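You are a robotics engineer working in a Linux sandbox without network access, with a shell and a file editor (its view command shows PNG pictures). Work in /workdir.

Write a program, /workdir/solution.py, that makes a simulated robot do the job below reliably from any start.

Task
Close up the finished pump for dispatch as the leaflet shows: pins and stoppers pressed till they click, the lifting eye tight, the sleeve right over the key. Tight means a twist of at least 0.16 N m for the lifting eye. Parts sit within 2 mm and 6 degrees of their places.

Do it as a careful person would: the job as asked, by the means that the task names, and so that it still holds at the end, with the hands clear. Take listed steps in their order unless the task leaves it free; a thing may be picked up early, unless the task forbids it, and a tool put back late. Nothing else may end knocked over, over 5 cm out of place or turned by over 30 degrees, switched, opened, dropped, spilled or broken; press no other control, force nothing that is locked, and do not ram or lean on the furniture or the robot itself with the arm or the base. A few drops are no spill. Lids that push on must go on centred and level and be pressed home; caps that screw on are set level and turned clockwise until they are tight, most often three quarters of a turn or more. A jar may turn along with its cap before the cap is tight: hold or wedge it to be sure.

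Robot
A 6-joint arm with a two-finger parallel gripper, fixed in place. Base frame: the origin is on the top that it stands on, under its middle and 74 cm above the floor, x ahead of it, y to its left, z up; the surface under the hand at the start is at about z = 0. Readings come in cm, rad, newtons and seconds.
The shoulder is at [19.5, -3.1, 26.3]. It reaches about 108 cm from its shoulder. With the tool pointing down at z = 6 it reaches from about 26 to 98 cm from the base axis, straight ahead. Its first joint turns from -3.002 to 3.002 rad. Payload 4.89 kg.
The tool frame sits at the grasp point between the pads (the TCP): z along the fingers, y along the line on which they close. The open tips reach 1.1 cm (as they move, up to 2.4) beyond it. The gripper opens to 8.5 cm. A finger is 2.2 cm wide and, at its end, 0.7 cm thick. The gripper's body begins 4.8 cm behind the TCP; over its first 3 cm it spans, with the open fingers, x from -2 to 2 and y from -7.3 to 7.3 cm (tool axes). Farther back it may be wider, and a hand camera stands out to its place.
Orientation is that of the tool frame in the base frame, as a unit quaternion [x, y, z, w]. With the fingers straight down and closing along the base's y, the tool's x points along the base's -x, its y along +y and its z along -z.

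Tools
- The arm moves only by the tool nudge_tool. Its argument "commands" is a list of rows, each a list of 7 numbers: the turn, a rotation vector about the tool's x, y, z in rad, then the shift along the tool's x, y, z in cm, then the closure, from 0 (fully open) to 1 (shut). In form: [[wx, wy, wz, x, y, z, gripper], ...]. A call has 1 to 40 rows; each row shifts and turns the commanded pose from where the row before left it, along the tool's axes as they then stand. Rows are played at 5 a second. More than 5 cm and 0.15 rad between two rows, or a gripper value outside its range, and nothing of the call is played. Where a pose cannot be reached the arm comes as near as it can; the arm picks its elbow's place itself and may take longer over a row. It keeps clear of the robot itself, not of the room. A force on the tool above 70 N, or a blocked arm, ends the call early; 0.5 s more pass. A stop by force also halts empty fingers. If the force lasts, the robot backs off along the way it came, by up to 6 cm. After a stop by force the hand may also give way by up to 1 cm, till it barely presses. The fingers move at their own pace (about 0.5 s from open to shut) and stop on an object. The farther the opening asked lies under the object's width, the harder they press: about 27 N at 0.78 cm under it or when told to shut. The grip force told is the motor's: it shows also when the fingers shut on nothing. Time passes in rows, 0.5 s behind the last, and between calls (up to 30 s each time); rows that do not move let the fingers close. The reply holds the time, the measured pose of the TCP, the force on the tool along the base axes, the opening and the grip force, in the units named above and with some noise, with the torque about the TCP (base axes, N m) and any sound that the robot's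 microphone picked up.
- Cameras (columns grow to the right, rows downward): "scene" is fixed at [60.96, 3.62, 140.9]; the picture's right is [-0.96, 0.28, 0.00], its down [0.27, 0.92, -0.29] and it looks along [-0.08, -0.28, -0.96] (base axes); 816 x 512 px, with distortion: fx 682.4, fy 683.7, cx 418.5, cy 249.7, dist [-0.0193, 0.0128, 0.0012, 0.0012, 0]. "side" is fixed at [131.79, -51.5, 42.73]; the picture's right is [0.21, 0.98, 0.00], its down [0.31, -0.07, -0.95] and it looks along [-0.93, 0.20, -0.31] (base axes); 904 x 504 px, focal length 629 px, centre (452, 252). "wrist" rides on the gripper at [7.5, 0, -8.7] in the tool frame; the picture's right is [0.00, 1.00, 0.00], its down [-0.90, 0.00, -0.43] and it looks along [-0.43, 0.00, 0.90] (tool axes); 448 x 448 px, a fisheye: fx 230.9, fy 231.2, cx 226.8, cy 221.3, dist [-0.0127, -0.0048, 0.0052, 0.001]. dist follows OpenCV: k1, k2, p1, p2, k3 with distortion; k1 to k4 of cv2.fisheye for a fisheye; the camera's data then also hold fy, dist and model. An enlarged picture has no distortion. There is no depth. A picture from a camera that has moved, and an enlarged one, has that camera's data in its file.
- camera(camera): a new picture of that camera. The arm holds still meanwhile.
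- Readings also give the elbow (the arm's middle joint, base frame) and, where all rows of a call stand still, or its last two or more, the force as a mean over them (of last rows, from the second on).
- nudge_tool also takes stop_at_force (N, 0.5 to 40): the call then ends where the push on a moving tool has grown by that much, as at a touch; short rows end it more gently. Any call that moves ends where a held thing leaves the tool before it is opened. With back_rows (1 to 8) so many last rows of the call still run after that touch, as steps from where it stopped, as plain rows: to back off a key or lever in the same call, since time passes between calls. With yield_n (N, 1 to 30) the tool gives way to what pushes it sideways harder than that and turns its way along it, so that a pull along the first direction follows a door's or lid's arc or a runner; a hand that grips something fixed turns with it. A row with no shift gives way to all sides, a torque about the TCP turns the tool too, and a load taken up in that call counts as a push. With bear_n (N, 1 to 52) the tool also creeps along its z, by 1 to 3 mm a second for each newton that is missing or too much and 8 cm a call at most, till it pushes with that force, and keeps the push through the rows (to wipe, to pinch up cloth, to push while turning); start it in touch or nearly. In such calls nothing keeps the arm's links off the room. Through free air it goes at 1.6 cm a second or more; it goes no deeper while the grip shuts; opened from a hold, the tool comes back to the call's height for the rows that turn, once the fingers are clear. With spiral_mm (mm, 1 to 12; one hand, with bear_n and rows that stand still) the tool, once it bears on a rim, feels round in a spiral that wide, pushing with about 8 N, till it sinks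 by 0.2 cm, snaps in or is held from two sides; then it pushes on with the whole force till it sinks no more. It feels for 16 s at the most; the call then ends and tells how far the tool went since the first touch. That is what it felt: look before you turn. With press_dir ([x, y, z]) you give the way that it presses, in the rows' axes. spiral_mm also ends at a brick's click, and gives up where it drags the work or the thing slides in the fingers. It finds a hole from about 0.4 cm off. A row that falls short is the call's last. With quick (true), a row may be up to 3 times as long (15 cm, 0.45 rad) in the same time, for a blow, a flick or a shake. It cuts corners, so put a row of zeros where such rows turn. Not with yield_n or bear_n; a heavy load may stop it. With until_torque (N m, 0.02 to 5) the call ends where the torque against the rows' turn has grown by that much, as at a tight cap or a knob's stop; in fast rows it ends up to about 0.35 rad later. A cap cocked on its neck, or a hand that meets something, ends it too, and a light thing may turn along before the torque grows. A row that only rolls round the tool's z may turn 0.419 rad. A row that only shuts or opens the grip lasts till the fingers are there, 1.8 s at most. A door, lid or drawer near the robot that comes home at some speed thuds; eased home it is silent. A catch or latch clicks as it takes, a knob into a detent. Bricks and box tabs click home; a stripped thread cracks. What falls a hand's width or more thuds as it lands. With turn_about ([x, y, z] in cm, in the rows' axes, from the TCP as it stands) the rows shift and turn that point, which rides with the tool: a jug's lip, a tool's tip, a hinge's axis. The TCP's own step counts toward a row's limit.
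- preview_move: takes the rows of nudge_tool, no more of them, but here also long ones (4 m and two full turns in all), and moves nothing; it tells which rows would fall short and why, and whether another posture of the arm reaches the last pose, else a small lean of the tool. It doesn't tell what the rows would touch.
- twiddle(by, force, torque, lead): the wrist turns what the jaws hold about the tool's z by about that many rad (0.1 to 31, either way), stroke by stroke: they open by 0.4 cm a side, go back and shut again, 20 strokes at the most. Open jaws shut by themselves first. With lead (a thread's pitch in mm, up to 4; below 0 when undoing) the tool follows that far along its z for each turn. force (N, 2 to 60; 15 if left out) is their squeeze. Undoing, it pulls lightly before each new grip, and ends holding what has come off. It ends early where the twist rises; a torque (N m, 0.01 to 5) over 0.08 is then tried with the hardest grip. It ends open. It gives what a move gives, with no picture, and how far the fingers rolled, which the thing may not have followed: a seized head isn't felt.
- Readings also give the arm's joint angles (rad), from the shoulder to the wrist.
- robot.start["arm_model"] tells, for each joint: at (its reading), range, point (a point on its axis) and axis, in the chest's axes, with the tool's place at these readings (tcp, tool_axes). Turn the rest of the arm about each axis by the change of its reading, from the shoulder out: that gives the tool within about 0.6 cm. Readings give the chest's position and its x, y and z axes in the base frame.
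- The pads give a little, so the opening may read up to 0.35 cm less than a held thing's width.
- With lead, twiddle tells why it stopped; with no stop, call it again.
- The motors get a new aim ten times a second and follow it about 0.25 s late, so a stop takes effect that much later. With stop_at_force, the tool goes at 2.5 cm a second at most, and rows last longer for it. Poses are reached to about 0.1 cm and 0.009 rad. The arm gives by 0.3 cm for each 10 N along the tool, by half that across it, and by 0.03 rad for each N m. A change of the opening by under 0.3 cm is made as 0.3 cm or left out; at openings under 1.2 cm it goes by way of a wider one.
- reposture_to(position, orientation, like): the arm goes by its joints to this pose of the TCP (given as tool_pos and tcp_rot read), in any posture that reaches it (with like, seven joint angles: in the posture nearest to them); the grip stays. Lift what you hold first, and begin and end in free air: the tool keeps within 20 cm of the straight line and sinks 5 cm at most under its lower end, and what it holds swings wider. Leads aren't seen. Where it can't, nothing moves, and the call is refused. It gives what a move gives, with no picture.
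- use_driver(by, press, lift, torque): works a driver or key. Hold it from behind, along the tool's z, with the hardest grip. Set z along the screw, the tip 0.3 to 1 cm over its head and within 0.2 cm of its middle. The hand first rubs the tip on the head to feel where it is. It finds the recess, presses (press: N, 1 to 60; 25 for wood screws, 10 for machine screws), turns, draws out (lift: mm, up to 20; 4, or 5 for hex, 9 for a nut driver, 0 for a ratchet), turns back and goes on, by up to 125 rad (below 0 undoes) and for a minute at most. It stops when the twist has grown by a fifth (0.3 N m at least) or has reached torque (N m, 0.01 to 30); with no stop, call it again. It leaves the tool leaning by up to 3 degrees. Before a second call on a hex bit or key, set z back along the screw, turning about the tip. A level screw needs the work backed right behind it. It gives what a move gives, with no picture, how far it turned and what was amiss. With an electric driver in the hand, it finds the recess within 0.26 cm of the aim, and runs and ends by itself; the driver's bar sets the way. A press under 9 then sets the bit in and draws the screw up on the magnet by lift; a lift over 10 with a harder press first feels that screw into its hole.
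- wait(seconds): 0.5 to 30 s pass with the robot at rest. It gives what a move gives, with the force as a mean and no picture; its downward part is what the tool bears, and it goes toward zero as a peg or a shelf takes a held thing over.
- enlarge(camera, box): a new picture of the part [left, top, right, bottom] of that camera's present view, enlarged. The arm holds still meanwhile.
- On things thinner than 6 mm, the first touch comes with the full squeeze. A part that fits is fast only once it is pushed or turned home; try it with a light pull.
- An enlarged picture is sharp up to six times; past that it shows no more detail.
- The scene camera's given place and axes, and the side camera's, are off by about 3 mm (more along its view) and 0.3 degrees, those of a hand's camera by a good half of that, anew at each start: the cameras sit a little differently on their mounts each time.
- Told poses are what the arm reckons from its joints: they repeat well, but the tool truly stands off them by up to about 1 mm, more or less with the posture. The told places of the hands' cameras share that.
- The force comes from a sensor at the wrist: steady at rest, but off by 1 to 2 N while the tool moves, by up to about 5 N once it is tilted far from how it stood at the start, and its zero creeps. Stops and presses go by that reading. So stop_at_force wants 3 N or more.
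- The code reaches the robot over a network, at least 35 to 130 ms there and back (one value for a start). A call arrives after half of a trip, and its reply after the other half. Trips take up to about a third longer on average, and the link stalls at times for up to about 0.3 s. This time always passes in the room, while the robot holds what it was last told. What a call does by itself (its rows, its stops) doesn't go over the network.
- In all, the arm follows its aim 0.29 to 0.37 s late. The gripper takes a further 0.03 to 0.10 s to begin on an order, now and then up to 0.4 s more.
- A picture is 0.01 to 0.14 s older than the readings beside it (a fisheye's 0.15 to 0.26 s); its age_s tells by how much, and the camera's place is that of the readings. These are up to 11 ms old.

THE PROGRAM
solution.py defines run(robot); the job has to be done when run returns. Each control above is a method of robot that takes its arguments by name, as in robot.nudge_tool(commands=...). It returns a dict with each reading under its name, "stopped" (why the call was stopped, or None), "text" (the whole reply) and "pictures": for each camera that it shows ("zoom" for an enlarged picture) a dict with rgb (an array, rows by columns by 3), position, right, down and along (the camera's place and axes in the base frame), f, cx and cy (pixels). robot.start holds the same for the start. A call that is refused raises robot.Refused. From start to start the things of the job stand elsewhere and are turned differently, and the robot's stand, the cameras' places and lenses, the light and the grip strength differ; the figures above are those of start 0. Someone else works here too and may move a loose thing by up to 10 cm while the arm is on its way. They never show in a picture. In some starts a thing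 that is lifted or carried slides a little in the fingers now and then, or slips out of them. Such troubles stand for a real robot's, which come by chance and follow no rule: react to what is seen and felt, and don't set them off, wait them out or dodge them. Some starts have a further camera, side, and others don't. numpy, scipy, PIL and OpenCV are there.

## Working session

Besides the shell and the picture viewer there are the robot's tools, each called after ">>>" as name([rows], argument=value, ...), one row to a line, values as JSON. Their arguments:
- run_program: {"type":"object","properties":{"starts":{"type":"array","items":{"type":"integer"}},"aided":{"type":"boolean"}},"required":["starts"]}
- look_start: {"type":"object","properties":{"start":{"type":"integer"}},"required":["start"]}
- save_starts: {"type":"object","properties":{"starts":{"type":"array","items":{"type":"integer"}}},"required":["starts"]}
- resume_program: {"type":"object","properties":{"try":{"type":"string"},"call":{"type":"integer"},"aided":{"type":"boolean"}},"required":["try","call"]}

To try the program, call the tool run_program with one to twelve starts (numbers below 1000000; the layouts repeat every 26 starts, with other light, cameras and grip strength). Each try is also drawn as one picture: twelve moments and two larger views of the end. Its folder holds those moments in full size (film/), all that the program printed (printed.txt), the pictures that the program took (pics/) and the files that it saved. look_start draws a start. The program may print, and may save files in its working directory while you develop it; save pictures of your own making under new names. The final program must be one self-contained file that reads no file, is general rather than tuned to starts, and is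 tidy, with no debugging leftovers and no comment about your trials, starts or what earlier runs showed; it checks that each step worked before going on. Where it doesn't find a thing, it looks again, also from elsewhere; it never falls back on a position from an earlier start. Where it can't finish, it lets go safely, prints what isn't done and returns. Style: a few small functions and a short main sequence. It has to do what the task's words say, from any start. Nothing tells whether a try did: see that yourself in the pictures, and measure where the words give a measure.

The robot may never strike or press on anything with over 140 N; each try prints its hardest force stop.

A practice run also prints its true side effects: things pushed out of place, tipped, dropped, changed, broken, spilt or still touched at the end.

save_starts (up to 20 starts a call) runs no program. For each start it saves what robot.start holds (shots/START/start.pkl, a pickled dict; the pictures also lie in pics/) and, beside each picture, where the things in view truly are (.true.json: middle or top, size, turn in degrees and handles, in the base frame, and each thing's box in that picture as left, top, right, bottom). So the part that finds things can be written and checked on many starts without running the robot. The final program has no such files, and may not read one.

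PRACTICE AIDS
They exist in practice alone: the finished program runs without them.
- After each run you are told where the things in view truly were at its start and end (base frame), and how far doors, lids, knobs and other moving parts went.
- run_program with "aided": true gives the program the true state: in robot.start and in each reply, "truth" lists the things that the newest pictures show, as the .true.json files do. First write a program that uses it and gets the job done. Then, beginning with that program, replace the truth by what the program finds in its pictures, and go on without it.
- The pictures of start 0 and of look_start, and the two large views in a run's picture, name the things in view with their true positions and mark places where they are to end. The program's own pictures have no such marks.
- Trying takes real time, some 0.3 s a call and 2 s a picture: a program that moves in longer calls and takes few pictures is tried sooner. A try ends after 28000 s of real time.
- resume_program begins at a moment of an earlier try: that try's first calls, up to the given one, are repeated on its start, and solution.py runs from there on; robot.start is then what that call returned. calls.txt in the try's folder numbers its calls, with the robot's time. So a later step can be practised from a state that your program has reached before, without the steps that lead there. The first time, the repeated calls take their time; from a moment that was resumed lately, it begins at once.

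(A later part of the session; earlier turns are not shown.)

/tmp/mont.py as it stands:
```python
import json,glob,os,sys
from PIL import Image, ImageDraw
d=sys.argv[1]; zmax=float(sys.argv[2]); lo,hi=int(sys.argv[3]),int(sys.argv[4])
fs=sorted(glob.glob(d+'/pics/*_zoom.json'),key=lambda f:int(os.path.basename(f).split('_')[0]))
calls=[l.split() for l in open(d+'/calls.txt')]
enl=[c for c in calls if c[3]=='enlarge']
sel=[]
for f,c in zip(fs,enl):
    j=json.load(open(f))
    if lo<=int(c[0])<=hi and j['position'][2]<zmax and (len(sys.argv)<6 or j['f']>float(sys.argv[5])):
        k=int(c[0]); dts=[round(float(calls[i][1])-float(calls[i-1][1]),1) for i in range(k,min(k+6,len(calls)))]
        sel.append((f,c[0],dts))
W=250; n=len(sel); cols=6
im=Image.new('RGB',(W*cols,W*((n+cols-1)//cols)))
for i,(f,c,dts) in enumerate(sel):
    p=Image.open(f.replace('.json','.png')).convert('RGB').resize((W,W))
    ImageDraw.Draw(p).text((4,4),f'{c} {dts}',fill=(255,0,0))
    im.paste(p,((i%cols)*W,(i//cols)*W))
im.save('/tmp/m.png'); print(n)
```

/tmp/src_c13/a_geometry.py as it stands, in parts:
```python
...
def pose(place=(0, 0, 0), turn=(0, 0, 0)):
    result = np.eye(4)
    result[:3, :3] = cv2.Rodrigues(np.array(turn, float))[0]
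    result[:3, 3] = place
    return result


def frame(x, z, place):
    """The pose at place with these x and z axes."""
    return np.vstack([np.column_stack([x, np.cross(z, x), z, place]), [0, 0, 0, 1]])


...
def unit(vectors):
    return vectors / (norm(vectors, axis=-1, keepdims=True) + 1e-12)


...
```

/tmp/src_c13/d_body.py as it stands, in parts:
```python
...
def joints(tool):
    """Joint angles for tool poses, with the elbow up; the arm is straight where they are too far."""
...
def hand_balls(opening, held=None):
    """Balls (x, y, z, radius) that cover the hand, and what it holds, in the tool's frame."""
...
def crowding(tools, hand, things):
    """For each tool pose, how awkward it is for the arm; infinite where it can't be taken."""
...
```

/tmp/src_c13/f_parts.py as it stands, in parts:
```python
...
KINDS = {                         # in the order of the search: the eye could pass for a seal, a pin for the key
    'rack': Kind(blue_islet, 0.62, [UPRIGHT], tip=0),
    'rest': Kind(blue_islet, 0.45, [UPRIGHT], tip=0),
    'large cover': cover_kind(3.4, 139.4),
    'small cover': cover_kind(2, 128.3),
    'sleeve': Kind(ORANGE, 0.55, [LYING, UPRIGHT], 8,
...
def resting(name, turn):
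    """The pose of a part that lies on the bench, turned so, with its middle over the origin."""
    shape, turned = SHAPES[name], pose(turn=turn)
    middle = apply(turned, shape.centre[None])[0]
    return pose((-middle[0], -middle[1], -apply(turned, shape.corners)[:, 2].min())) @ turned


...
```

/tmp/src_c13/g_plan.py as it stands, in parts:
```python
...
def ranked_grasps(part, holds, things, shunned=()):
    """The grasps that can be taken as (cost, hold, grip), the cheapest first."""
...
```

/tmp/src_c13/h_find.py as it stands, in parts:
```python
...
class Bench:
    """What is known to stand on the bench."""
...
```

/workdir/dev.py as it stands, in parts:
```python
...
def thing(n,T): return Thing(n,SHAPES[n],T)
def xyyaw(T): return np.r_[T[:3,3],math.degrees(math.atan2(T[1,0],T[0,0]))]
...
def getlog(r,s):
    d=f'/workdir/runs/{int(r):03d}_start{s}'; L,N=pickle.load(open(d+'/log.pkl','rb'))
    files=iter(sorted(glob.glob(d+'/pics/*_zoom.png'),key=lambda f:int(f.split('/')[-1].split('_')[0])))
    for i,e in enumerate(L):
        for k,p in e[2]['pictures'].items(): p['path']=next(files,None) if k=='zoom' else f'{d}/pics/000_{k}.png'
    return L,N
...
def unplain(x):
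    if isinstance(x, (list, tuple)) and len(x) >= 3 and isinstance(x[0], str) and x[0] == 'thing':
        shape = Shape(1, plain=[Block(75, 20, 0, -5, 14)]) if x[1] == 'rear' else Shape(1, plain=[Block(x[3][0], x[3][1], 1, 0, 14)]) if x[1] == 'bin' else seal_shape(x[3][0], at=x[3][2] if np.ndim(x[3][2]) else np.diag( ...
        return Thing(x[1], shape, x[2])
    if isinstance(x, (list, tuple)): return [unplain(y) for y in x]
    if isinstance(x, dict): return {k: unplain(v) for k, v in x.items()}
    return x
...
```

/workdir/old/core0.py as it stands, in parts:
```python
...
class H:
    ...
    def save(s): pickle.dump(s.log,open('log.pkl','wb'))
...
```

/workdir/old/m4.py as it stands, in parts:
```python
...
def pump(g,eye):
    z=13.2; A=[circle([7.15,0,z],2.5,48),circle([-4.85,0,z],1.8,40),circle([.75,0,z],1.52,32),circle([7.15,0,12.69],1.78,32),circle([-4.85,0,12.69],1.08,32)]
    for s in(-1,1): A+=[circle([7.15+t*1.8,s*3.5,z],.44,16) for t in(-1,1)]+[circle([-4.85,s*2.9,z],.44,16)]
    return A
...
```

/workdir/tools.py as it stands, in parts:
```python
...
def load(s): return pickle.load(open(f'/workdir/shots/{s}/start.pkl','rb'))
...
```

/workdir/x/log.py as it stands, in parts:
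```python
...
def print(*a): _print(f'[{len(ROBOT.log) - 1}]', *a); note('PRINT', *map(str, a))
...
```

View /workdir/runs/040_start143/film.png

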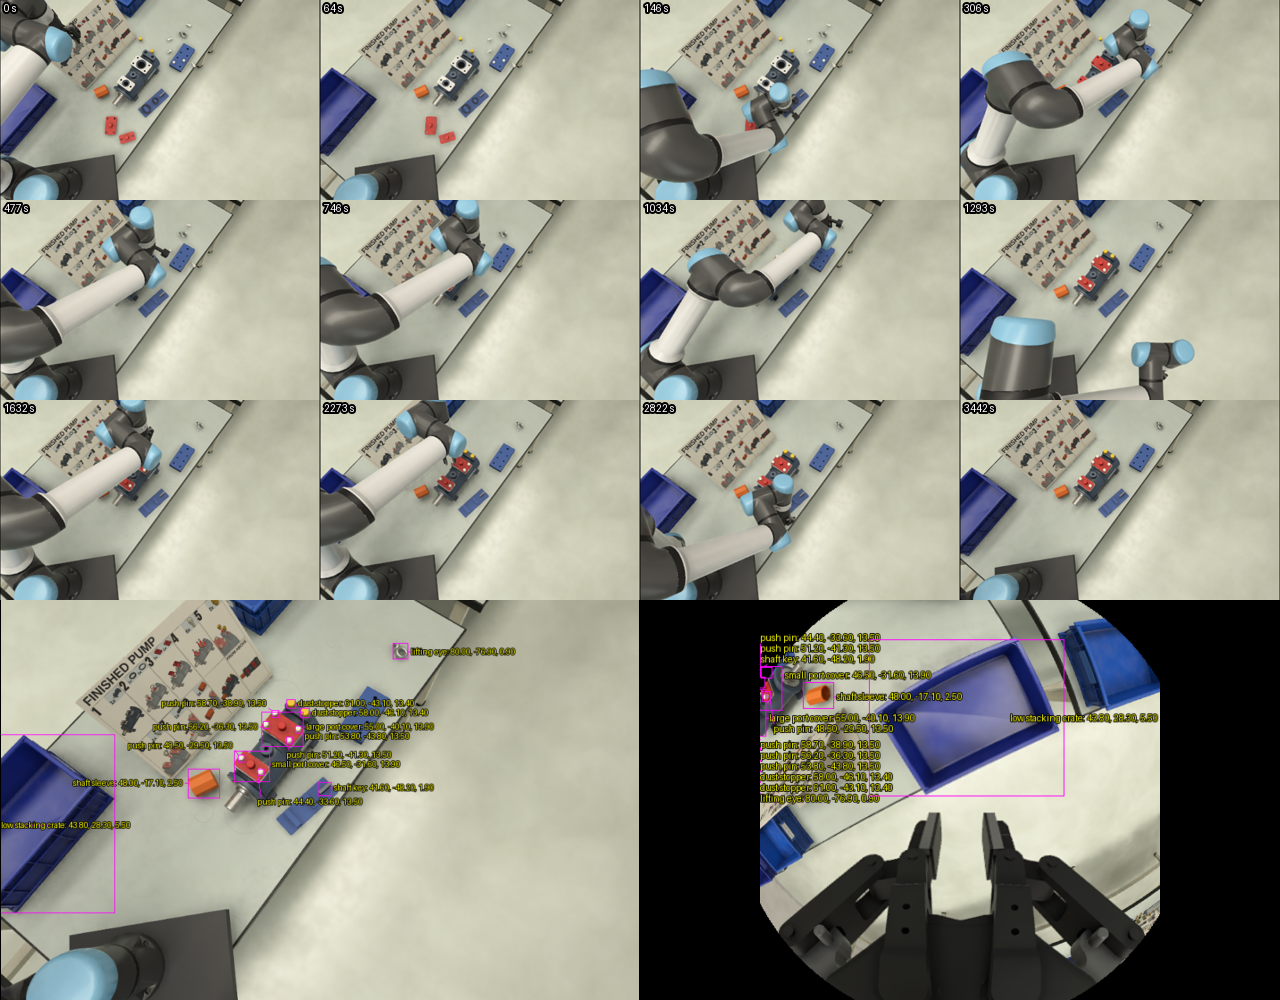

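```bash
cd /workdir && cp solution.py /tmp/solution_run040.py && awk '{printf "%s:%s:%s  ", $1,$2,substr($4,1,3)} NR%10==0{print ""}' runs/040_start143/calls.txt | sed -n 36,62p; python3 /tmp/mont.py runs/040_start143 24 380 900 800; sed -n 1163,1536p solution.py
```

```text
351:811.6:enl  352:817.0:nud  353:817.1:enl  354:821.9:nud  355:828.2:nud  356:828.3:enl  357:832.2:nud  358:833.3:nud  359:834.4:nud  360:837.1:nud  
361:838.5:nud  362:841.2:nud  363:842.8:nud  364:846.6:nud  365:846.7:enl  366:851.5:nud  367:851.5:enl  368:859.0:nud  369:859.0:enl  370:859.5:enl  
371:860.4:enl  372:861.1:enl  373:869.7:nud  374:869.8:enl  375:882.3:nud  376:884.2:nud  377:884.2:enl  378:885.8:nud  379:886.0:enl  380:906.1:nud  
381:906.2:enl  382:911.0:nud  383:911.0:enl  384:918.4:nud  385:918.5:enl  386:918.9:enl  387:919.8:enl  388:920.5:enl  389:920.8:enl  390:930.0:nud  
391:932.1:nud  392:932.1:enl  393:933.7:nud  394:933.8:enl  395:954.8:nud  396:954.8:enl  397:959.6:nud  398:959.7:enl  399:967.2:nud  400:967.2:enl  
401:967.7:enl  402:968.6:enl  403:969.3:enl  404:969.7:enl  405:978.9:nud  406:980.8:nud  407:980.9:enl  408:982.4:nud  409:982.5:enl  410:1003.2:nud  
411:1003.3:enl  412:1008.1:nud  413:1008.2:enl  414:1015.6:nud  415:1015.6:enl  416:1016.1:enl  417:1016.9:enl  418:1017.5:enl  419:1017.8:enl  420:1027.0:nud  
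421:1027.1:enl  422:1033.8:nud  423:1033.9:enl  424:1038.7:nud  425:1038.7:enl  426:1062.0:nud  427:1062.0:enl  428:1062.1:enl  429:1062.3:enl  430:1062.5:enl  
431:1072.7:enl  432:1073.3:enl  433:1079.2:enl  434:1087.6:enl  435:1087.9:enl  436:1089.4:enl  437:1093.1:enl  438:1093.5:enl  439:1093.8:enl  440:1100.0:enl  
441:1105.8:enl  442:1108.6:enl  443:1112.6:enl  444:1118.6:enl  445:1119.0:enl  446:1121.9:enl  447:1124.3:enl  448:1126.2:enl  449:1129.5:enl  450:1129.9:enl  
451:1133.9:enl  452:1136.6:enl  453:1138.3:enl  454:1140.8:enl  455:1144.2:enl  456:1145.8:enl  457:1154.8:nud  458:1154.8:enl  459:1154.9:enl  460:1155.1:enl  
461:1155.3:enl  462:1165.1:enl  463:1172.7:enl  464:1181.1:enl  465:1181.5:enl  466:1185.0:enl  467:1188.8:enl  468:1189.1:enl  469:1197.0:enl  470:1197.4:enl  
471:1202.8:enl  472:1209.9:enl  473:1214.3:enl  474:1220.9:enl  475:1223.9:enl  476:1231.0:enl  477:1231.4:enl  478:1234.5:enl  479:1238.3:enl  480:1238.7:enl  
481:1243.2:enl  482:1248.2:enl  483:1250.0:enl  484:1255.7:enl  485:1256.0:enl  486:1256.3:enl  487:1259.8:enl  488:1261.4:enl  489:1268.4:nud  490:1268.4:enl  
491:1273.0:nud  492:1273.0:enl  493:1292.8:nud  494:1292.9:enl  495:1299.0:nud  496:1299.1:enl  497:1320.3:nud  498:1320.4:enl  499:1323.6:nud  500:1323.6:enl  
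501:1347.6:nud  502:1347.7:enl  503:1354.5:nud  504:1354.6:enl  505:1356.1:nud  506:1356.2:enl  507:1374.8:nud  508:1374.9:enl  509:1380.4:nud  510:1380.5:enl  
511:1382.0:nud  512:1382.1:enl  513:1402.1:nud  514:1402.2:enl  515:1407.5:nud  516:1407.6:enl  517:1428.3:nud  518:1428.4:enl  519:1437.4:nud  520:1437.5:enl  
521:1442.9:nud  522:1442.9:enl  523:1460.4:nud  524:1460.5:enl  525:1465.3:nud  526:1465.3:enl  527:1470.7:nud  528:1470.7:enl  529:1488.5:nud  530:1488.5:enl  
531:1491.7:nud  532:1491.7:enl  533:1497.1:nud  534:1497.2:enl  535:1514.9:nud  536:1514.9:enl  537:1519.3:nud  538:1519.3:enl  539:1526.8:nud  540:1526.8:enl  
541:1531.4:nud  542:1531.5:enl  543:1548.8:nud  544:1548.8:enl  545:1555.0:nud  546:1555.1:enl  547:1574.8:nud  548:1574.9:enl  549:1577.3:nud  550:1577.3:enl  
551:1597.2:nud  552:1597.3:enl  553:1606.6:nud  554:1606.7:enl  555:1612.8:nud  556:1612.9:enl  557:1631.8:nud  558:1632.0:enl  559:1638.2:nud  560:1638.2:enl  
561:1659.6:nud  562:1659.6:enl  563:1664.4:nud  564:1664.5:enl  565:1683.3:nud  566:1683.4:enl  567:1685.5:enl  568:1685.7:enl  569:1704.4:nud  570:1704.5:enl  
571:1710.6:nud  572:1710.7:enl  573:1716.9:nud  574:1716.9:enl  575:1736.7:nud  576:1736.8:enl  577:1743.8:nud  578:1743.8:enl  579:1760.9:nud  580:1761.0:enl  
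581:1768.0:nud  582:1768.0:enl  583:1788.0:nud  584:1788.0:enl  585:1798.3:nud  586:1798.3:enl  587:1803.8:nud  588:1803.8:enl  589:1823.1:nud  590:1823.2:enl  
591:1830.1:nud  592:1830.2:enl  593:1852.6:nud  594:1852.7:enl  595:1858.5:nud  596:1858.5:enl  597:1877.8:nud  598:1877.8:enl  599:1883.3:nud  600:1883.4:enl  
601:1885.0:nud  602:1885.0:enl  603:1900.4:enl  604:1900.5:enl  605:1922.1:nud  606:1922.1:enl  607:1930.3:nud  608:1930.3:enl  609:1937.8:nud  610:1937.8:enl  
611:1964.3:nud  612:1964.4:enl  613:1967.0:nud  614:1967.1:enl  615:1989.4:nud  616:1989.4:enl  617:1995.6:nud  618:1995.7:enl  619:2017.6:nud  620:2017.7:enl  
WANTED = ['rest', 'rack', *(seat.name for seat in SEATS)]
WORK_AREA = 55                    # how far from the pump things are looked for


@dataclass
class Bench:
    """What is known to stand on the bench."""
    pump: Thing
    fixed: list = field(default_factory=list)
    loose: list = field(default_factory=list)
    fitted: list = field(default_factory=list)        # parts in their seats, in the pump's frame
    ground: list = field(default_factory=list)        # places where the bench has borne something
    hints: list = field(default_factory=list)         # (match, thing) that the scene camera left in doubt
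    mistakes: list = field(default_factory=list)      # places where the scene camera is not to be trusted
    shunned: list = field(default_factory=list)       # grasps that went wrong

    def assembly(self):
        return [self.pump, *(part.at(self.pump.pose @ part.pose) for part in self.fitted)]

    def things(self, but=None):
        return [STAND, *self.assembly(), *self.fixed, *(t for t in self.loose if t is not but)]

    def lacking(self):
        names = [thing.name for thing in self.loose + self.fitted]
        return [name for name in KINDS if names.count(name) < WANTED.count(name)]

    def inset(self, places):
        """How far within the proven part of the bench each place lies."""
        corners = np.vstack([apply(thing.pose, thing.shape.skin) for thing in [self.pump, *self.fixed]])
        hull = cv2.convexHull(np.float32([*self.ground, *corners[:, :2]]))
        return np.array([cv2.pointPolygonTest(hull, (x, y), True) for x, y, _ in places])

    def is_open(self, place):
        """Whether the hand has any business at this place."""
        return distances([STAND, *self.fixed], place, 1) > 0

    def is_free(self, place):
        """Whether a part at this place is not one already known, nor a seat's or a proven look-alike."""
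        parts = [thing for thing in self.loose if KINDS[thing.name].holds]
        return (self.is_open(place)
                and all(norm(part.centre - place) > min(2.5, 0.7 * part.shape.radius) for part in parts)
                and all(norm(self.part_at(seat).centre - place) > 0.7 for seat in SEATS)
                and sum(norm(mistake - place) < 1 for mistake in self.mistakes) < 3)

    def part_at(self, seat):
        """The seat's part, as it would sit there."""
        return Thing(seat.name, SHAPES[seat.name], self.pump.pose @ seat.pose)

    def perched(self, name):
        """Parts of this name, as they would stand on their holders."""
        return [Thing(name, SHAPES[name], holder.pose @ pose(place))
                for holder in self.loose for on, place in KINDS[name].perches if holder.name == on]

    def add(self, thing):
        self.loose.append(thing)
        if not is_on_pump(thing):
            self.ground.append(thing.centre[:2])


def bearing(place):
    return math.atan2(place[1] - SHOULDER[1], place[0] - SHOULDER[0])


def stand_by(arm, angle, things):
    """Takes the hand high up, toward this bearing."""
    arm.travel(links(np.array([[np.clip(angle, -1.8, 1.8), 0, 1.5, 1.5, PI / 2, 0]]))[0][0], things)


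def find_pump(arm):
    shape, ahead = SHAPES['pump'], bearing(arm.pose[:3, 3])
    for swing in (0, 1, -1):
        if swing:
            stand_by(arm, ahead + swing, [STAND])
        picture = arm.scene_picture()
        for spot in spots(picture, shape, detailed, TOP)[:25]:
            guesses = [Thing('pump', shape, pose(spot * (1, 1, 0)) @ spin) for spin in spins(90)]
            score, pump = best_of(guesses, picture, 9)
            if score > 0.45:
                return pump
    raise Setback('the pump is not in sight')


def pointing(place, back, tilts):
    """Tool poses that point at the place from so far back, from all round."""
    return np.vstack([pose(place) @ spins(12) @ pose(turn=(PI + tilt) * Y) @ pose(-back * Z) for tilt in tilts])


def viewpoints(arm, place, back, things, tilts=(0, 0.4, -0.4, 0.8)):
    """Tool poses from which to look at the place, and the cost of each."""
    tools = pointing(place, back, tilts)
    costs = crowding(tools, hand_balls(8.5), things) + crowding(raised(tools, -3), hand_balls(8.5), things)
    costs[distances(things, apply(tools, hand_balls(arm.opening)[:, :3]), 1).min(1) < 1] = np.inf
    return tools, costs + sight_cost(tools, place, things) + 2 + 2 * tools[:, 2, 2]


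def go_and_look(arm, place, back, things, tilts=(0, 0.4, -0.4, 0.8), earlier=()):
    """Points the hand at the place, from another side than in the earlier pictures, if it can."""
    tools, costs = viewpoints(arm, place, back, things, tilts)
    costs += 0.03 * norm(tools - arm.pose, axis=(1, 2))
    for picture in earlier:
        apart = unit((tools @ HAND_CAMERA)[:, :3, 3] - place) - unit(picture.eye - place)
        costs += 3 * np.exp(-(norm(apart, axis=1) / 0.5) ** 2)
    for best in np.argsort(costs)[:min(3, np.isfinite(costs).sum())]:
        with suppress(Setback):
            return arm.play(arm.way_to(tools[best], things))
    return False


def reconcile(rough, sightings):
    """The pump's pose, and the camera's error on its mount, that explain these (picture, pump) best."""
    slack = np.array([1, 1, 0.05, 0.001, 0.001, 0.03, 0.2, 0.2, 0.2, 0.004, 0.004, 0.004])
    points = np.array([(x, y, TOP) for x in range(-8, 16, 2) for y in (-4, 0, 4)])

    def poses(amounts):
        shift, turn, camera_shift, camera_turn = np.split(amounts * slack, 4)
        return rough.pose @ pose(shift, turn), pose(camera_shift, camera_turn)

    def misses(amounts):
        (pump_pose, mount), rows = poses(amounts), [amounts]
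        for picture, pump in sightings:
            seen = apply(pump.pose, points)
            drawn = apply(picture.pose @ inv(picture.pose @ mount) @ pump_pose, points)
            miss = (picture.project(drawn) - picture.project(seen))[picture.shows(seen)]
            rows.append(miss.ravel() / picture.pixels_per_cm(seen.mean(0)) / (0.02 * len(miss) ** 0.5))
        return np.concatenate(rows)

    return poses(least_squares(misses, np.zeros(12)).x)


def calibrate(arm, bench):
    """Looks at the pump from several sides, which tells its pose and how both cameras sit."""
    pictures, sightings, rough, arm.mount_error = [], [], bench.pump, pose()
    for x, back, tilts in ((2, 20, [0]), (SMALL_PORT, 9, [0]), (LARGE_PORT, 9, [0]), (SMALL_PORT, 10, [0.5, -0.5]),
                           (LARGE_PORT, 10, [0.5, -0.5]), (BOSS, 8, [0])):
        place = apply(rough.pose, np.array([(x, 0, TOP)]))[0]
        if go_and_look(arm, place, back, bench.things(), tilts, pictures):
            pictures.append(arm.hand_picture(place, 0.45 * back + 4))
            pump = best_of([rough], pictures[-1], 2.5)[1]
            score, pump = refined(pump, pictures[-1], pose(place), [0.3, 0.3, 0.3, 0.005, 0.005, 0.02], 0.4)
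            sightings += [(pictures[-1], pump)] if score > 0.4 else []
    if len(sightings) < 3:
        raise Setback('the pump is not where the scene camera shows it')
    pump_pose, arm.mount_error = reconcile(rough, sightings)
    bench.pump, arm.scene_error = rough.at(pump_pose), pump_pose @ inv(rough.pose) @ arm.scene_error


def find_leaflet(pump, picture):
    """The leaflet, which stands alongside the pump: (match, thing)."""
    guesses = [Thing('leaflet', SHAPES['leaflet'], pump.pose @ side @ pose((x, y, 0), turn * Z))
               for side in spins(2) for x in (-12, -4, 4, 12) for y in (18, 26, 34, 42)
               for turn in np.linspace(-0.48, 0.48, 17)]
    score, leaflet = best_of(guesses, picture, 5.5)
    for _ in range(3):                                # its grid looks much the same a column farther on
        others = [leaflet.at(leaflet.pose @ pose((x, y, 0))) for x in (-8, 0, 8) for y in (-2, 0, 2)]
        score, leaflet = surest([(score, leaflet), *(best_of([other], picture, 1) for other in others)])
    return score, leaflet


def find_rear(pump, leaflet, picture):
    """The back of the bench, from where the blue bins begin: little of it is in sight, so the hand keeps out."""
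    behind = pump.pose @ spins(2)[int((inv(pump.pose) @ leaflet.pose)[1, 3] < 0)]
    cells = np.stack(np.meshgrid(np.arange(-WORK_AREA, WORK_AREA), np.arange(20, 30), [0]), -1)[:, :, 0]
    pixels = [picture.project(apply(behind, cells + z * Z)).astype(np.float32) for z in (1, 10)]
    tall = np.min([cv2.remap(blue_areas(picture), places, None, cv2.INTER_NEAREST) for places in pixels], 0)
    front = cells[tall.sum(1) > 3, 0, 1].min(initial=29) - 1.5
    return Thing('rear', Shape(1, plain=[Block(WORK_AREA + 20, 20, 0, -5, 14)]), behind @ pose((front + 20) * Y))


def turned(thing, angle):
    return thing.at(pose(thing.centre, angle * Z) @ pose(-thing.centre) @ thing.pose)


def turned_about(thing):
    """The thing, turned on the spot in each way that looks different."""
    fold = KINDS[thing.name].fold if abs(thing.pose[2, 2]) > 0.99 else 1
    count = 2 * math.ceil(thing.shape.radius / thing.shape.grain)
    return [turned(thing, 2 * PI * i / count) for i in range(1 if fold == ROUND else count // fold)]


def on_holders(name, picture, bench):
    """How well a thing of this name fits each of its perches: (match, thing)."""
    return [best_of(turned_about(thing), picture, 0.4, bench.things()) for thing in bench.perched(name)]


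def on_bench(name, picture, bench):
    """Where things of this name seem to lie on the bench: (match, thing)."""
    kind, shape, known = KINDS[name], SHAPES[name], bench.things()
    places = spots(picture, shape, kind.cue, 1)
    places = places[~picture.hidden(places * (1, 1, 0.2), known)]
    lying = [Thing(name, shape, pose(place * (1, 1, 0)) @ resting(name, kind.rests[0])) for place in places
             if norm(place - bench.pump.centre) < WORK_AREA and bench.is_free(place)]
    return [best_of(turned_about(thing), picture, 0.7 * shape.radius, known) for thing in lying]


def unperched(name, picture, bench):
    """Sightings on the bench of things that have no holder to be looked at first."""
    return [] if KINDS[name].perches else on_bench(name, picture, bench)


def refit(rough, picture, screens):
    """The thing, slid and turned any way round on its support to fit the picture: (match, thing)."""
    thing = best_of(turned_about(rough), picture, min(2, rough.shape.radius), screens)[1]
    return surest(best_of([way], picture, 0, screens) for way in (thing, turned(thing, PI)))


def confirm(rough, arm, bench):
    """Adds the thing to the bench if a closer picture bears it out; returns whether it did."""
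    known, sure = bench.things(), KINDS[rough.name].sure
    score, thing = refit(rough, arm.scene_picture(rough.centre, rough.shape.radius + 1.5), known)
    points = apply(thing.pose, thing.shape.skin)
    stands_clear = distances(known, points[points[:, 2] < 0.4], 1).min(initial=1) > 0.5       # no mere corner
    is_trusted = stands_clear and all(norm(thing.centre - place) > 1 for place in bench.mistakes)
    if score > sure and is_trusted and bench.is_free(thing.centre):
        bench.add(thing)
    elif score > 0.5 * sure:
        bench.hints.append((score - 0.2 * (not is_trusted), thing))
    return thing in bench.loose


def scene_views(arm, bench):
    """Ever more of the scene camera's pictures, each with the way in which it is searched."""
    yield arm.scene_picture(), unperched
    for holder in [thing for thing in bench.loose if not KINDS[thing.name].holds]:
        yield arm.scene_picture(holder.centre, holder.shape.radius + 1), on_holders
    for place in sorted(grid(WORK_AREA, 24), key=lambda place: abs(place) @ (1, 3, 0)):
        yield arm.scene_picture(apply(bench.pump.pose, place[None])[0], 20), on_bench


def scan(arm, bench, side):
    """Finds the things that are lacking, if they lie in their usual way and in the scene camera's sight."""
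    if bench.lacking():
        stand_by(arm, bearing(bench.pump.centre) + side, bench.things())
    views, tried = scene_views(arm, bench), []
    while bench.lacking() and (view := next(views, None)):
        picture, sightings = view
        for name in bench.lacking():
            fits = sightings(name, picture, bench) if SHAPES[name].grain * picture.scale() > 0.6 else []
            for rough in distinct(fit for fit in fits if fit[0] > 0.65 * KINDS[name].sure):
                is_new = all(norm(rough.centre - thing.centre) > 0.5 for thing in tried if thing.name == name)
                if is_new and name in bench.lacking() and bench.is_free(rough.centre):
                    confirm(rough, arm, bench)
                    tried.append(rough)


def two_views(arm, place, radius, things):
    """Close pictures of what is within radius of the place, from two sides."""
    pictures = []
    for _ in range(2):
        go_and_look(arm, place, 6 + radius, things, earlier=pictures)
        pictures.append(arm.hand_picture(place, radius + 2.5))
    return pictures


def unsupported(thing, others):
    """By how much the thing would be sunk in the bench or in another, or float over all that could bear it."""
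    points, cores = apply(thing.pose, thing.shape.corners), apply(thing.pose, thing.shape.cores)
    lowest, solids = points[:, 2].min(), [other for other in others if other.name != 'rack']
    sunk = max(-distances(solids, points, 0).min() - 0.3, -2 * distances(solids, cores, 0).min(initial=0))
    return max(-lowest - 0.2, sunk, min(lowest, distances(others, points, 2).min()) - 0.3)


def fit_freely(name, place, pictures, known):
    """The thing near the place in these two pictures, tipped in any way: (match, thing)."""
    shape, fits = SHAPES[name], []
    blur, slack = shape.radius / 14, [0.3, 0.3, 0.3, 0.15, 0.15, 0.15]
    offsets = grid(shape.radius, 2 * blur)
    depths = np.outer(np.arange(-2, 3, blur), unit(pictures[0].eye - place))

    def rough(way):
        first, thing = placed(Thing(name, shape, pose(place) @ way), pictures[0], offsets, blur)
        second, thing = placed(thing, pictures[1], depths, blur)
        return first + second, thing

    for tip in np.radians(np.arange(0, KINDS[name].tip + 1, 15)):
        for _, thing in sorted(map(rough, attitudes(name, tip)), key=lambda fit: -fit[0])[:5]:
            thing.pose = align([thing], pictures, pose(thing.centre), slack, 3 * blur, known) @ thing.pose
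            score, thing = agreed(thing, pictures, pose(thing.centre), slack, blur, known)
            fits.append((score - unsupported(thing, known), thing))
    return surest(fits)


def fit_anyhow(name, place, pictures, bench):
    """The thing near the place, on its holder or on the bench unless it is plainly tipped: (match, thing)."""
    known = bench.things()
    score, tipped = fit_freely(name, place, pictures, known)
    plain = [thing for thing in bench.perched(name) if norm(thing.centre - tipped.centre) < 1]
    plain += [tipped.at(pose(tipped.centre * (1, 1, 0)) @ resting(name, turn)) for turn in KINDS[name].rests]
    plain = [refit(thing, picture, known)[1] for thing in plain for picture in pictures]
    fits = [agreed(thing, pictures, pose(thing.centre), [0.3, 0.3, 0.05, 0, 0, 0.15], 0.3, known) for thing in plain]
    return surest([(score - 0.1, tipped), *((fit - unsupported(thing, known), thing) for fit, thing in fits)])


def inspect(arm, bench, guesses):
    """Looks closely at these guesses in turn, and adds the lacking things that are really there."""
    for guess in guesses:
        if guess.name in bench.lacking() and bench.is_free(guess.centre):
            pictures = two_views(arm, guess.centre, 1.5 * guess.shape.radius, bench.things())
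            score, thing = fit_anyhow(guess.name, guess.centre, pictures, bench)
            if score > KINDS[guess.name].sure and bench.is_free(thing.centre):
                bench.add(thing)


def locate(arm, bench, name, place):
    """Looks down with the hand's camera for a lacking thing that lies within some 12 cm of the place."""
    kind, shape, known = KINDS[name], SHAPES[name], bench.things()
    if name not in bench.lacking() or not go_and_look(arm, place, 18, known, (0, 0.4, 0.8)):
        return
    picture = arm.hand_picture(place, 12)
    ends = picture.place_of(picture.project(spots(picture, shape, kind.cue, place[2])), 0)
    hits = [first_hit(picture.eye, end, known) for end in ends]
    guesses = [Thing(name, shape, pose(hit) @ resting(name, kind.rests[0])) for hit in hits if bench.is_open(hit)]
    guesses += [thing for thing in bench.perched(name) if picture.shows(thing.centre)]
    fits = [best_of(turned_about(guess), picture, shape.radius) for guess in guesses]
    fits = [(score - 0.02 * norm(thing.centre - place), thing) for score, thing in fits
            if score > 0.2 and bench.is_free(thing.centre)]
    inspect(arm, bench, distinct(fits)[:3])


def hunt(arm, bench, near):
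    """Looks for what is lacking: with the scene camera, then closely at its hints, then from near outward."""
    for side in (1.3, -1.3):
        scan(arm, bench, side)
    hints, bench.hints = [hint for hint in bench.hints if hint[1].name in bench.lacking()], []
    inspect(arm, bench, distinct(hint for hint in hints if bench.is_free(hint[1].centre))[:8])
    places = apply(bench.pump.pose, grid(WORK_AREA, 15))
    for place in sorted(filter(bench.is_open, places[bench.inset(places) > -10]), key=lambda p: norm(p - near)):
        for name in bench.lacking():
            locate(arm, bench, name, place)


def review(arm, bench, name, place):
    """Keeps what still lies as it did, and looks for the rest: first for this part, near this place."""
    stand_by(arm, bearing(bench.pump.centre) + 1.3, bench.things())
    earlier, bench.loose = bench.loose, []
    inspect(arm, bench, [thing for thing in earlier if not confirm(thing, arm, bench)])
    locate(arm, bench, name, place)
    hunt(arm, bench, place)


def find_mouth(arm, bench, sleeve):
    """Looks at one end of the sleeve, to make sure which is the open one."""
    tools, costs = viewpoints(arm, sleeve.centre, 10, bench.things())
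    facing = unit((tools @ HAND_CAMERA)[:, :3, 3] - sleeve.centre) @ sleeve.pose[:3, 2]
    best = np.argmin(costs - 8 * abs(facing).clip(0, 0.7))
    if costs[best] == np.inf:
        return
    arm.travel(tools[best], bench.things())
    picture, others = arm.hand_picture(sleeve.centre, 5.5), bench.things(but=sleeve)
    end_for_end = pose(2 * sleeve.shape.centre, PI * Y)
    open_toward = sleeve.at(sleeve.pose @ end_for_end) if facing[best] > 0 else sleeve
    score, open_toward = best_of([open_toward], picture, 0.6, others)
    if score < 0.8 * KINDS['sleeve'].sure:
        raise Setback('the sleeve is not where it was')
    is_open = match(Thing('mouth', MOUTH, open_toward.pose), picture, others) > 0.6
    sleeve.pose = open_toward.pose if is_open else open_toward.pose @ end_for_end


def take_stock(arm):
    """Learns where everything stands."""
    bench = Bench(find_pump(arm))
    sighted = []
    for side in (1.3, -1.3):
        stand_by(arm, bearing(bench.pump.centre) + side, bench.things())
        picture = arm.scene_picture()
        sighted.append((*find_leaflet(bench.pump, picture), picture))
        if sighted[-1][0] > 0.5:
            break
    _, leaflet, picture = surest(sighted)
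    bench.fixed = [leaflet, find_rear(bench.pump, leaflet, picture)]
    calibrate(arm, bench)
    for thing in bench.fixed:
        thing.pose = arm.scene_error @ thing.pose
    hunt(arm, bench, bench.pump.centre)
    return benchTraceback (most recent call last):
    fh = fp.fileno()
         ^^^^^^^^^
AttributeError: '_idat' object has no attribute 'fileno'

During handling of the above exception, another exception occurred:

Traceback (most recent call last):
  File "/tmp/mont.py", line 19, in <module>
    im.save('/tmp/m.png'); print(n)
    ~~~~~~~^^^^^^^^^^^^^^
ValueError: cannot write empty image
```

View /tmp/m.png

```bash
cd /workdir && cat > /tmp/far.py <<'E'
import sys; sys.path.insert(0,'/workdir')
from dev import *
import dev
L,N=getlog(38,121) if glob.glob('/workdir/runs/038_start121/log.pkl') else None
L,N=getlog(37,117)
st=[n for n in N if n[1][0]=='STATE' and n[1][1]==12][-1][2]['state']
b=Bench(**unplain(st)['bench'])
print([(t.name,xyyaw(t.pose).round(0)) for t in b.loose], xyyaw(b.pump.pose))
b.loose=[t for t in b.loose if t.name!='eye']
things=b.things()
def count(name,r):
    out=[]
    for yaw in range(0,360,30):
        p=np.array([80,-76.9,0])*r/111
        t=thing(name,pose(p,math.radians(yaw)*Z)@resting(name,KINDS[name].rests[0]))
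        g=ranked_grasps(t,KINDS[name].holds,things)
        out.append((len(g),round(g[0][0]) if g else None))
    return out
for r in (104,108,111,114):
    print('eye',r,count('eye',r))
for r in (108,111,114):
    print('pin',r,count('pin',r))
# pure reach by tilt
for tilt in (0,30,45,53,60,68,75):
    for r in np.arange(125,90,-0.5):
        d=unit(np.array([80,-76.9,0])); z=math.sin(math.radians(tilt))*d-math.cos(math.radians(tilt))*Z
        tip=d*r+0.2*Z+1.1*math.sin(math.radians(tilt))*Z
        ok=[]
        for s in (1,-1):
            T=frame(np.cross(s*np.cross(Z,d),z),z,tip-2.3*z)
            ok.append(float(crowding(T[None],hand_balls(4.7),[])[0]))
        if min(ok)<np.inf: print('tilt',tilt,'r',r,ok,joints(T).round(2)); break
    else: print('tilt',tilt,'none')
E
python3 /tmp/far.py | cut -c1-260; python3 - <<'E'
import json,glob,os
d='/workdir/runs/040_start143'
fs=sorted(glob.glob(d+'/pics/*_zoom.json'),key=lambda f:int(os.path.basename(f).split('_')[0]))
calls=[l.split() for l in open(d+'/calls.txt')]
enl=[c for c in calls if c[3]=='enlarge']
print(len(fs),len(enl))
for f,c in zip(fs,enl):
    if 350<=int(c[0])<=396:
        j=json.load(open(f)); print(os.path.basename(f),c[0],c[1],j['position'],j['along'],j['f'])
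E
```

```text
[('rack', array([ 61., -63.,  -0., -42.])), ('rest', array([ 38., -43.,   0., -56.])), ('sleeve', array([ 49., -20.,   3., 109.])), ('key', array([ 42., -48.,   1., -56.])), ('eye', array([ 76., -65.,   1.,  66.]))] [ 49.868 -35.096  -0.    -44.958]
eye 104 [(27, 0), (15, 1), (12, 6), (19, 0), (15, 0), (18, 0), (27, 0), (15, 1), (14, 6), (23, 0), (17, 0), (21, 0)]
eye 108 [(12, 1), (5, 7), (6, 7), (8, 1), (8, 1), (12, 1), (8, 1), (5, 7), (6, 7), (8, 1), (8, 1), (11, 1)]
eye 111 [(0, None), (0, None), (0, None), (0, None), (2, 2), (4, 2), (0, None), (0, None), (0, None), (0, None), (2, 4), (4, 4)]
eye 114 [(0, None), (0, None), (0, None), (0, None), (0, None), (0, None), (0, None), (0, None), (0, None), (0, None), (0, None), (0, None)]
pin 108 [(8, 1), (5, 1), (8, 1), (8, 1), (10, 1), (17, 1), (8, 1), (5, 1), (8, 1), (6, 1), (8, 1), (9, 1)]
pin 111 [(0, None), (1, 8), (0, None), (0, None), (3, 3), (6, 2), (0, None), (1, 8), (0, None), (0, None), (0, None), (0, None)]
pin 114 [(0, None), (0, None), (0, None), (0, None), (0, None), (0, None), (0, None), (0, None), (0, None), (0, None), (0, None), (0, None)]
tilt 0 r 96.5 [0.8101181368684376, 1.473595122895792] [[-0.96  1.47  0.2   1.67  1.57  2.95]]
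tilt 30 r 108.0 [0.6956194518585758, 1.4914354487123234] [[-0.96  1.55  0.23  2.3   1.47  2.97]]
tilt 45 r 111.0 [0.6441286487751885, 1.5970175788783048] [[-0.97  1.61  0.26  2.65  1.43  3.  ]]
tilt 53 r 101.0 [inf, 1.1030559412229504] [[-1.    1.31  1.06  3.28  1.39  3.  ]]
tilt 60 r 90.5 [inf, 1.7729287379359047] [[-1.04  1.21  1.48  3.72  1.33  3.  ]]
tilt 68 none
tilt 75 none
422 422
396_zoom.json 351 811.6 [57.21, -36.67, 29.42] [0.2163, -0.3737, -0.902] 994.3
398_zoom.json 353 817.1 [60.98, -50.72, 29.42] [0.001, 0.4294, -0.9031] 995.5
402_zoom.json 356 828.3 [75.37, -53.44, 12.89] [0.0068, -0.8261, -0.5635] 960.3
411_zoom.json 365 846.7 [64.1, -35.57, 27.73] [-0.7467, 0.0004, -0.6651] 794.2
413_zoom.json 367 851.5 [43.63, -23.71, 27.66] [0.3701, -0.6518, -0.6619] 793.4
415_zoom.json 369 859.0 [11.85, -44.2, 103.96] [0.2598, -0.0424, -0.9647] 2842.8
416_zoom.json 370 859.5 [11.85, -44.2, 103.96] [0.2598, -0.0424, -0.9647] 2588.8
417_zoom.json 371 860.4 [11.85, -44.2, 103.96] [0.2598, -0.0424, -0.9647] 3060.8
418_zoom.json 372 861.1 [11.85, -44.2, 103.96] [0.2598, -0.0424, -0.9647] 3075.3
420_zoom.json 374 869.8 [74.81, -60.9, 27.46] [0.0019, 0.0417, -0.9992] 448.6
424_zoom.json 377 884.2 [72.97, -72.75, 19.35] [0.3035, -0.1733, -0.9369] 657.9
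426_zoom.json 379 886.0 [72.99, -72.73, 19.35] [0.3033, -0.1735, -0.9369] 657.9
428_zoom.json 381 906.2 [64.14, -35.62, 27.67] [-0.7496, 0.0021, -0.6618] 794.2
430_zoom.json 383 911.0 [43.67, -23.67, 27.65] [0.3707, -0.6518, -0.6617] 791.8
432_zoom.json 385 918.5 [11.85, -44.2, 103.96] [0.2598, -0.0424, -0.9647] 2842.8
433_zoom.json 386 918.9 [11.85, -44.2, 103.96] [0.2598, -0.0424, -0.9647] 2588.8
434_zoom.json 387 919.8 [11.85, -44.2, 103.96] [0.2598, -0.0424, -0.9647] 3060.8
435_zoom.json 388 920.5 [11.85, -44.2, 103.96] [0.2598, -0.0424, -0.9647] 3078.3
436_zoom.json 389 920.8 [11.85, -44.2, 103.96] [0.2598, -0.0424, -0.9647] 3045.7
440_zoom.json 392 932.1 [72.84, -72.7, 19.33] [0.3026, -0.1732, -0.9372] 657.3
442_zoom.json 394 933.8 [72.92, -72.8, 19.31] [0.3022, -0.1731, -0.9374] 656.7
444_zoom.json 396 954.8 [64.16, -35.55, 27.76] [-0.7483, -0.0025, -0.6634] 796.6
```

```bash
cd /workdir && cmp solution.py /tmp/solution_run040.py && cmp solution.py runs/040_start149/solution.py && echo same && grep -n -E "open\(|pickle|truth|import |trial|start [0-9]|DEV|note\('" solution.py; sed -n 1,22p solution.py; python3 - <<'E'
from PIL import Image
im=Image.new('RGB',(1280,800))
for i,s in enumerate((140,183)):
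    im.paste(Image.open(f'runs/040_start{s}/film.png').crop((0,600,1280,1000)),(0,400*i))
im.save('/tmp/ends.png')
E
```

```text
same
7:import itertools
8:import math
9:from contextlib import suppress
10:from dataclasses import dataclass, field, replace
12:import cv2
13:import numpy as np
14:from numpy.linalg import inv, norm
15:from scipy.optimize import least_squares
16:from scipy.sparse.csgraph import shortest_path
17:from scipy.spatial.transform import Rotation
440:        trials = amounts + np.vstack([0 * amounts, 0.01 * np.eye(len(basis))])
441:        misses = np.array([((np.concatenate(drawn(t)).mean(1) - places) * normals).sum(1) for t in trials])
1195:    def is_open(self, place):
1202:        return (self.is_open(place)
1473:    guesses = [Thing(name, shape, pose(hit) @ resting(name, kind.rests[0])) for hit in hits if bench.is_open(hit)]
"""Closes up the pump as its leaflet shows: seals, covers, pins, stoppers, eye, key and sleeve.

Things are found by fitting their outlines to pictures.  Grasps and paths are chosen against a
model of the bench and of the arm, and each part is set in by feel and then looked at.
Lengths are in cm, angles in rad and forces in N.  A pose is a 4 x 4 matrix.
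"""
import itertools
import math
from contextlib import suppress
from dataclasses import dataclass, field, replace

import cv2
import numpy as np
from numpy.linalg import inv, norm
from scipy.optimize import least_squares
from scipy.sparse.csgraph import shortest_path
from scipy.spatial.transform import Rotation

X, Y, Z = np.eye(3)
PI = math.pi
```

View /tmp/ends.png

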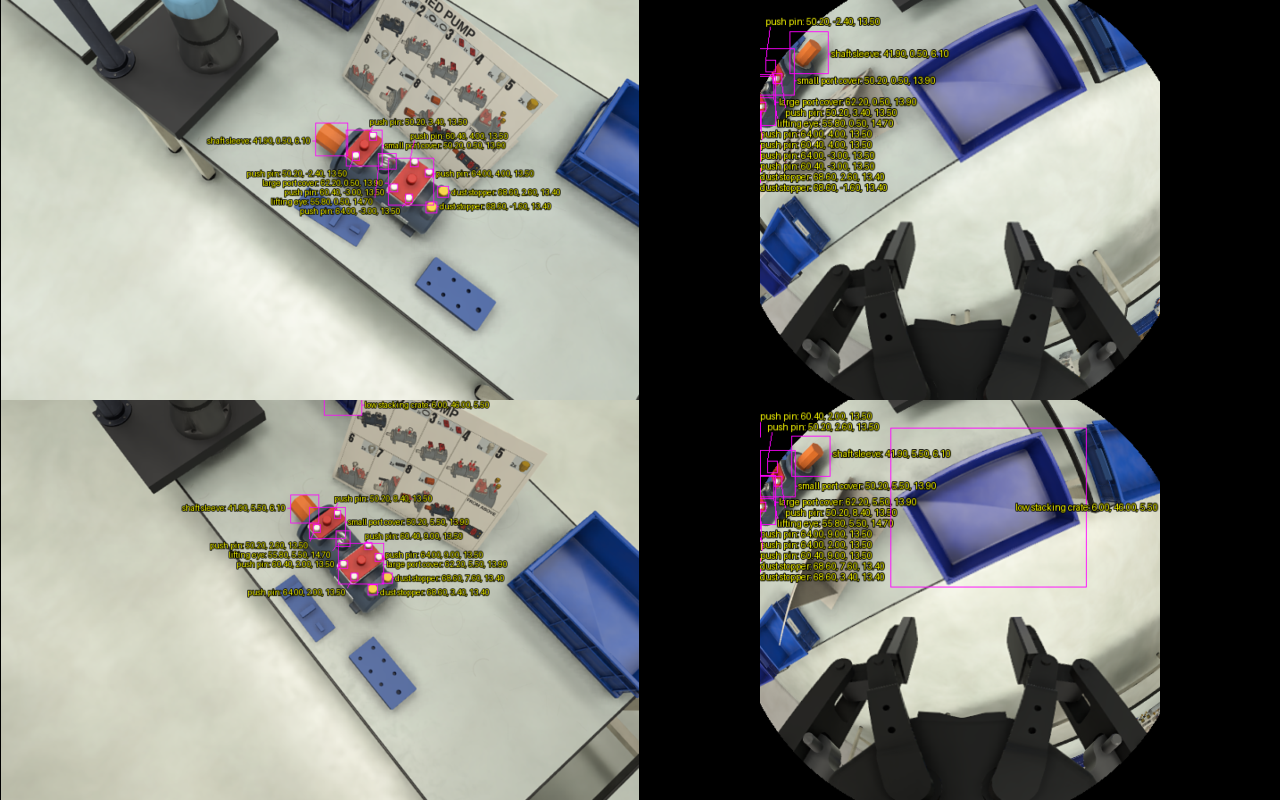

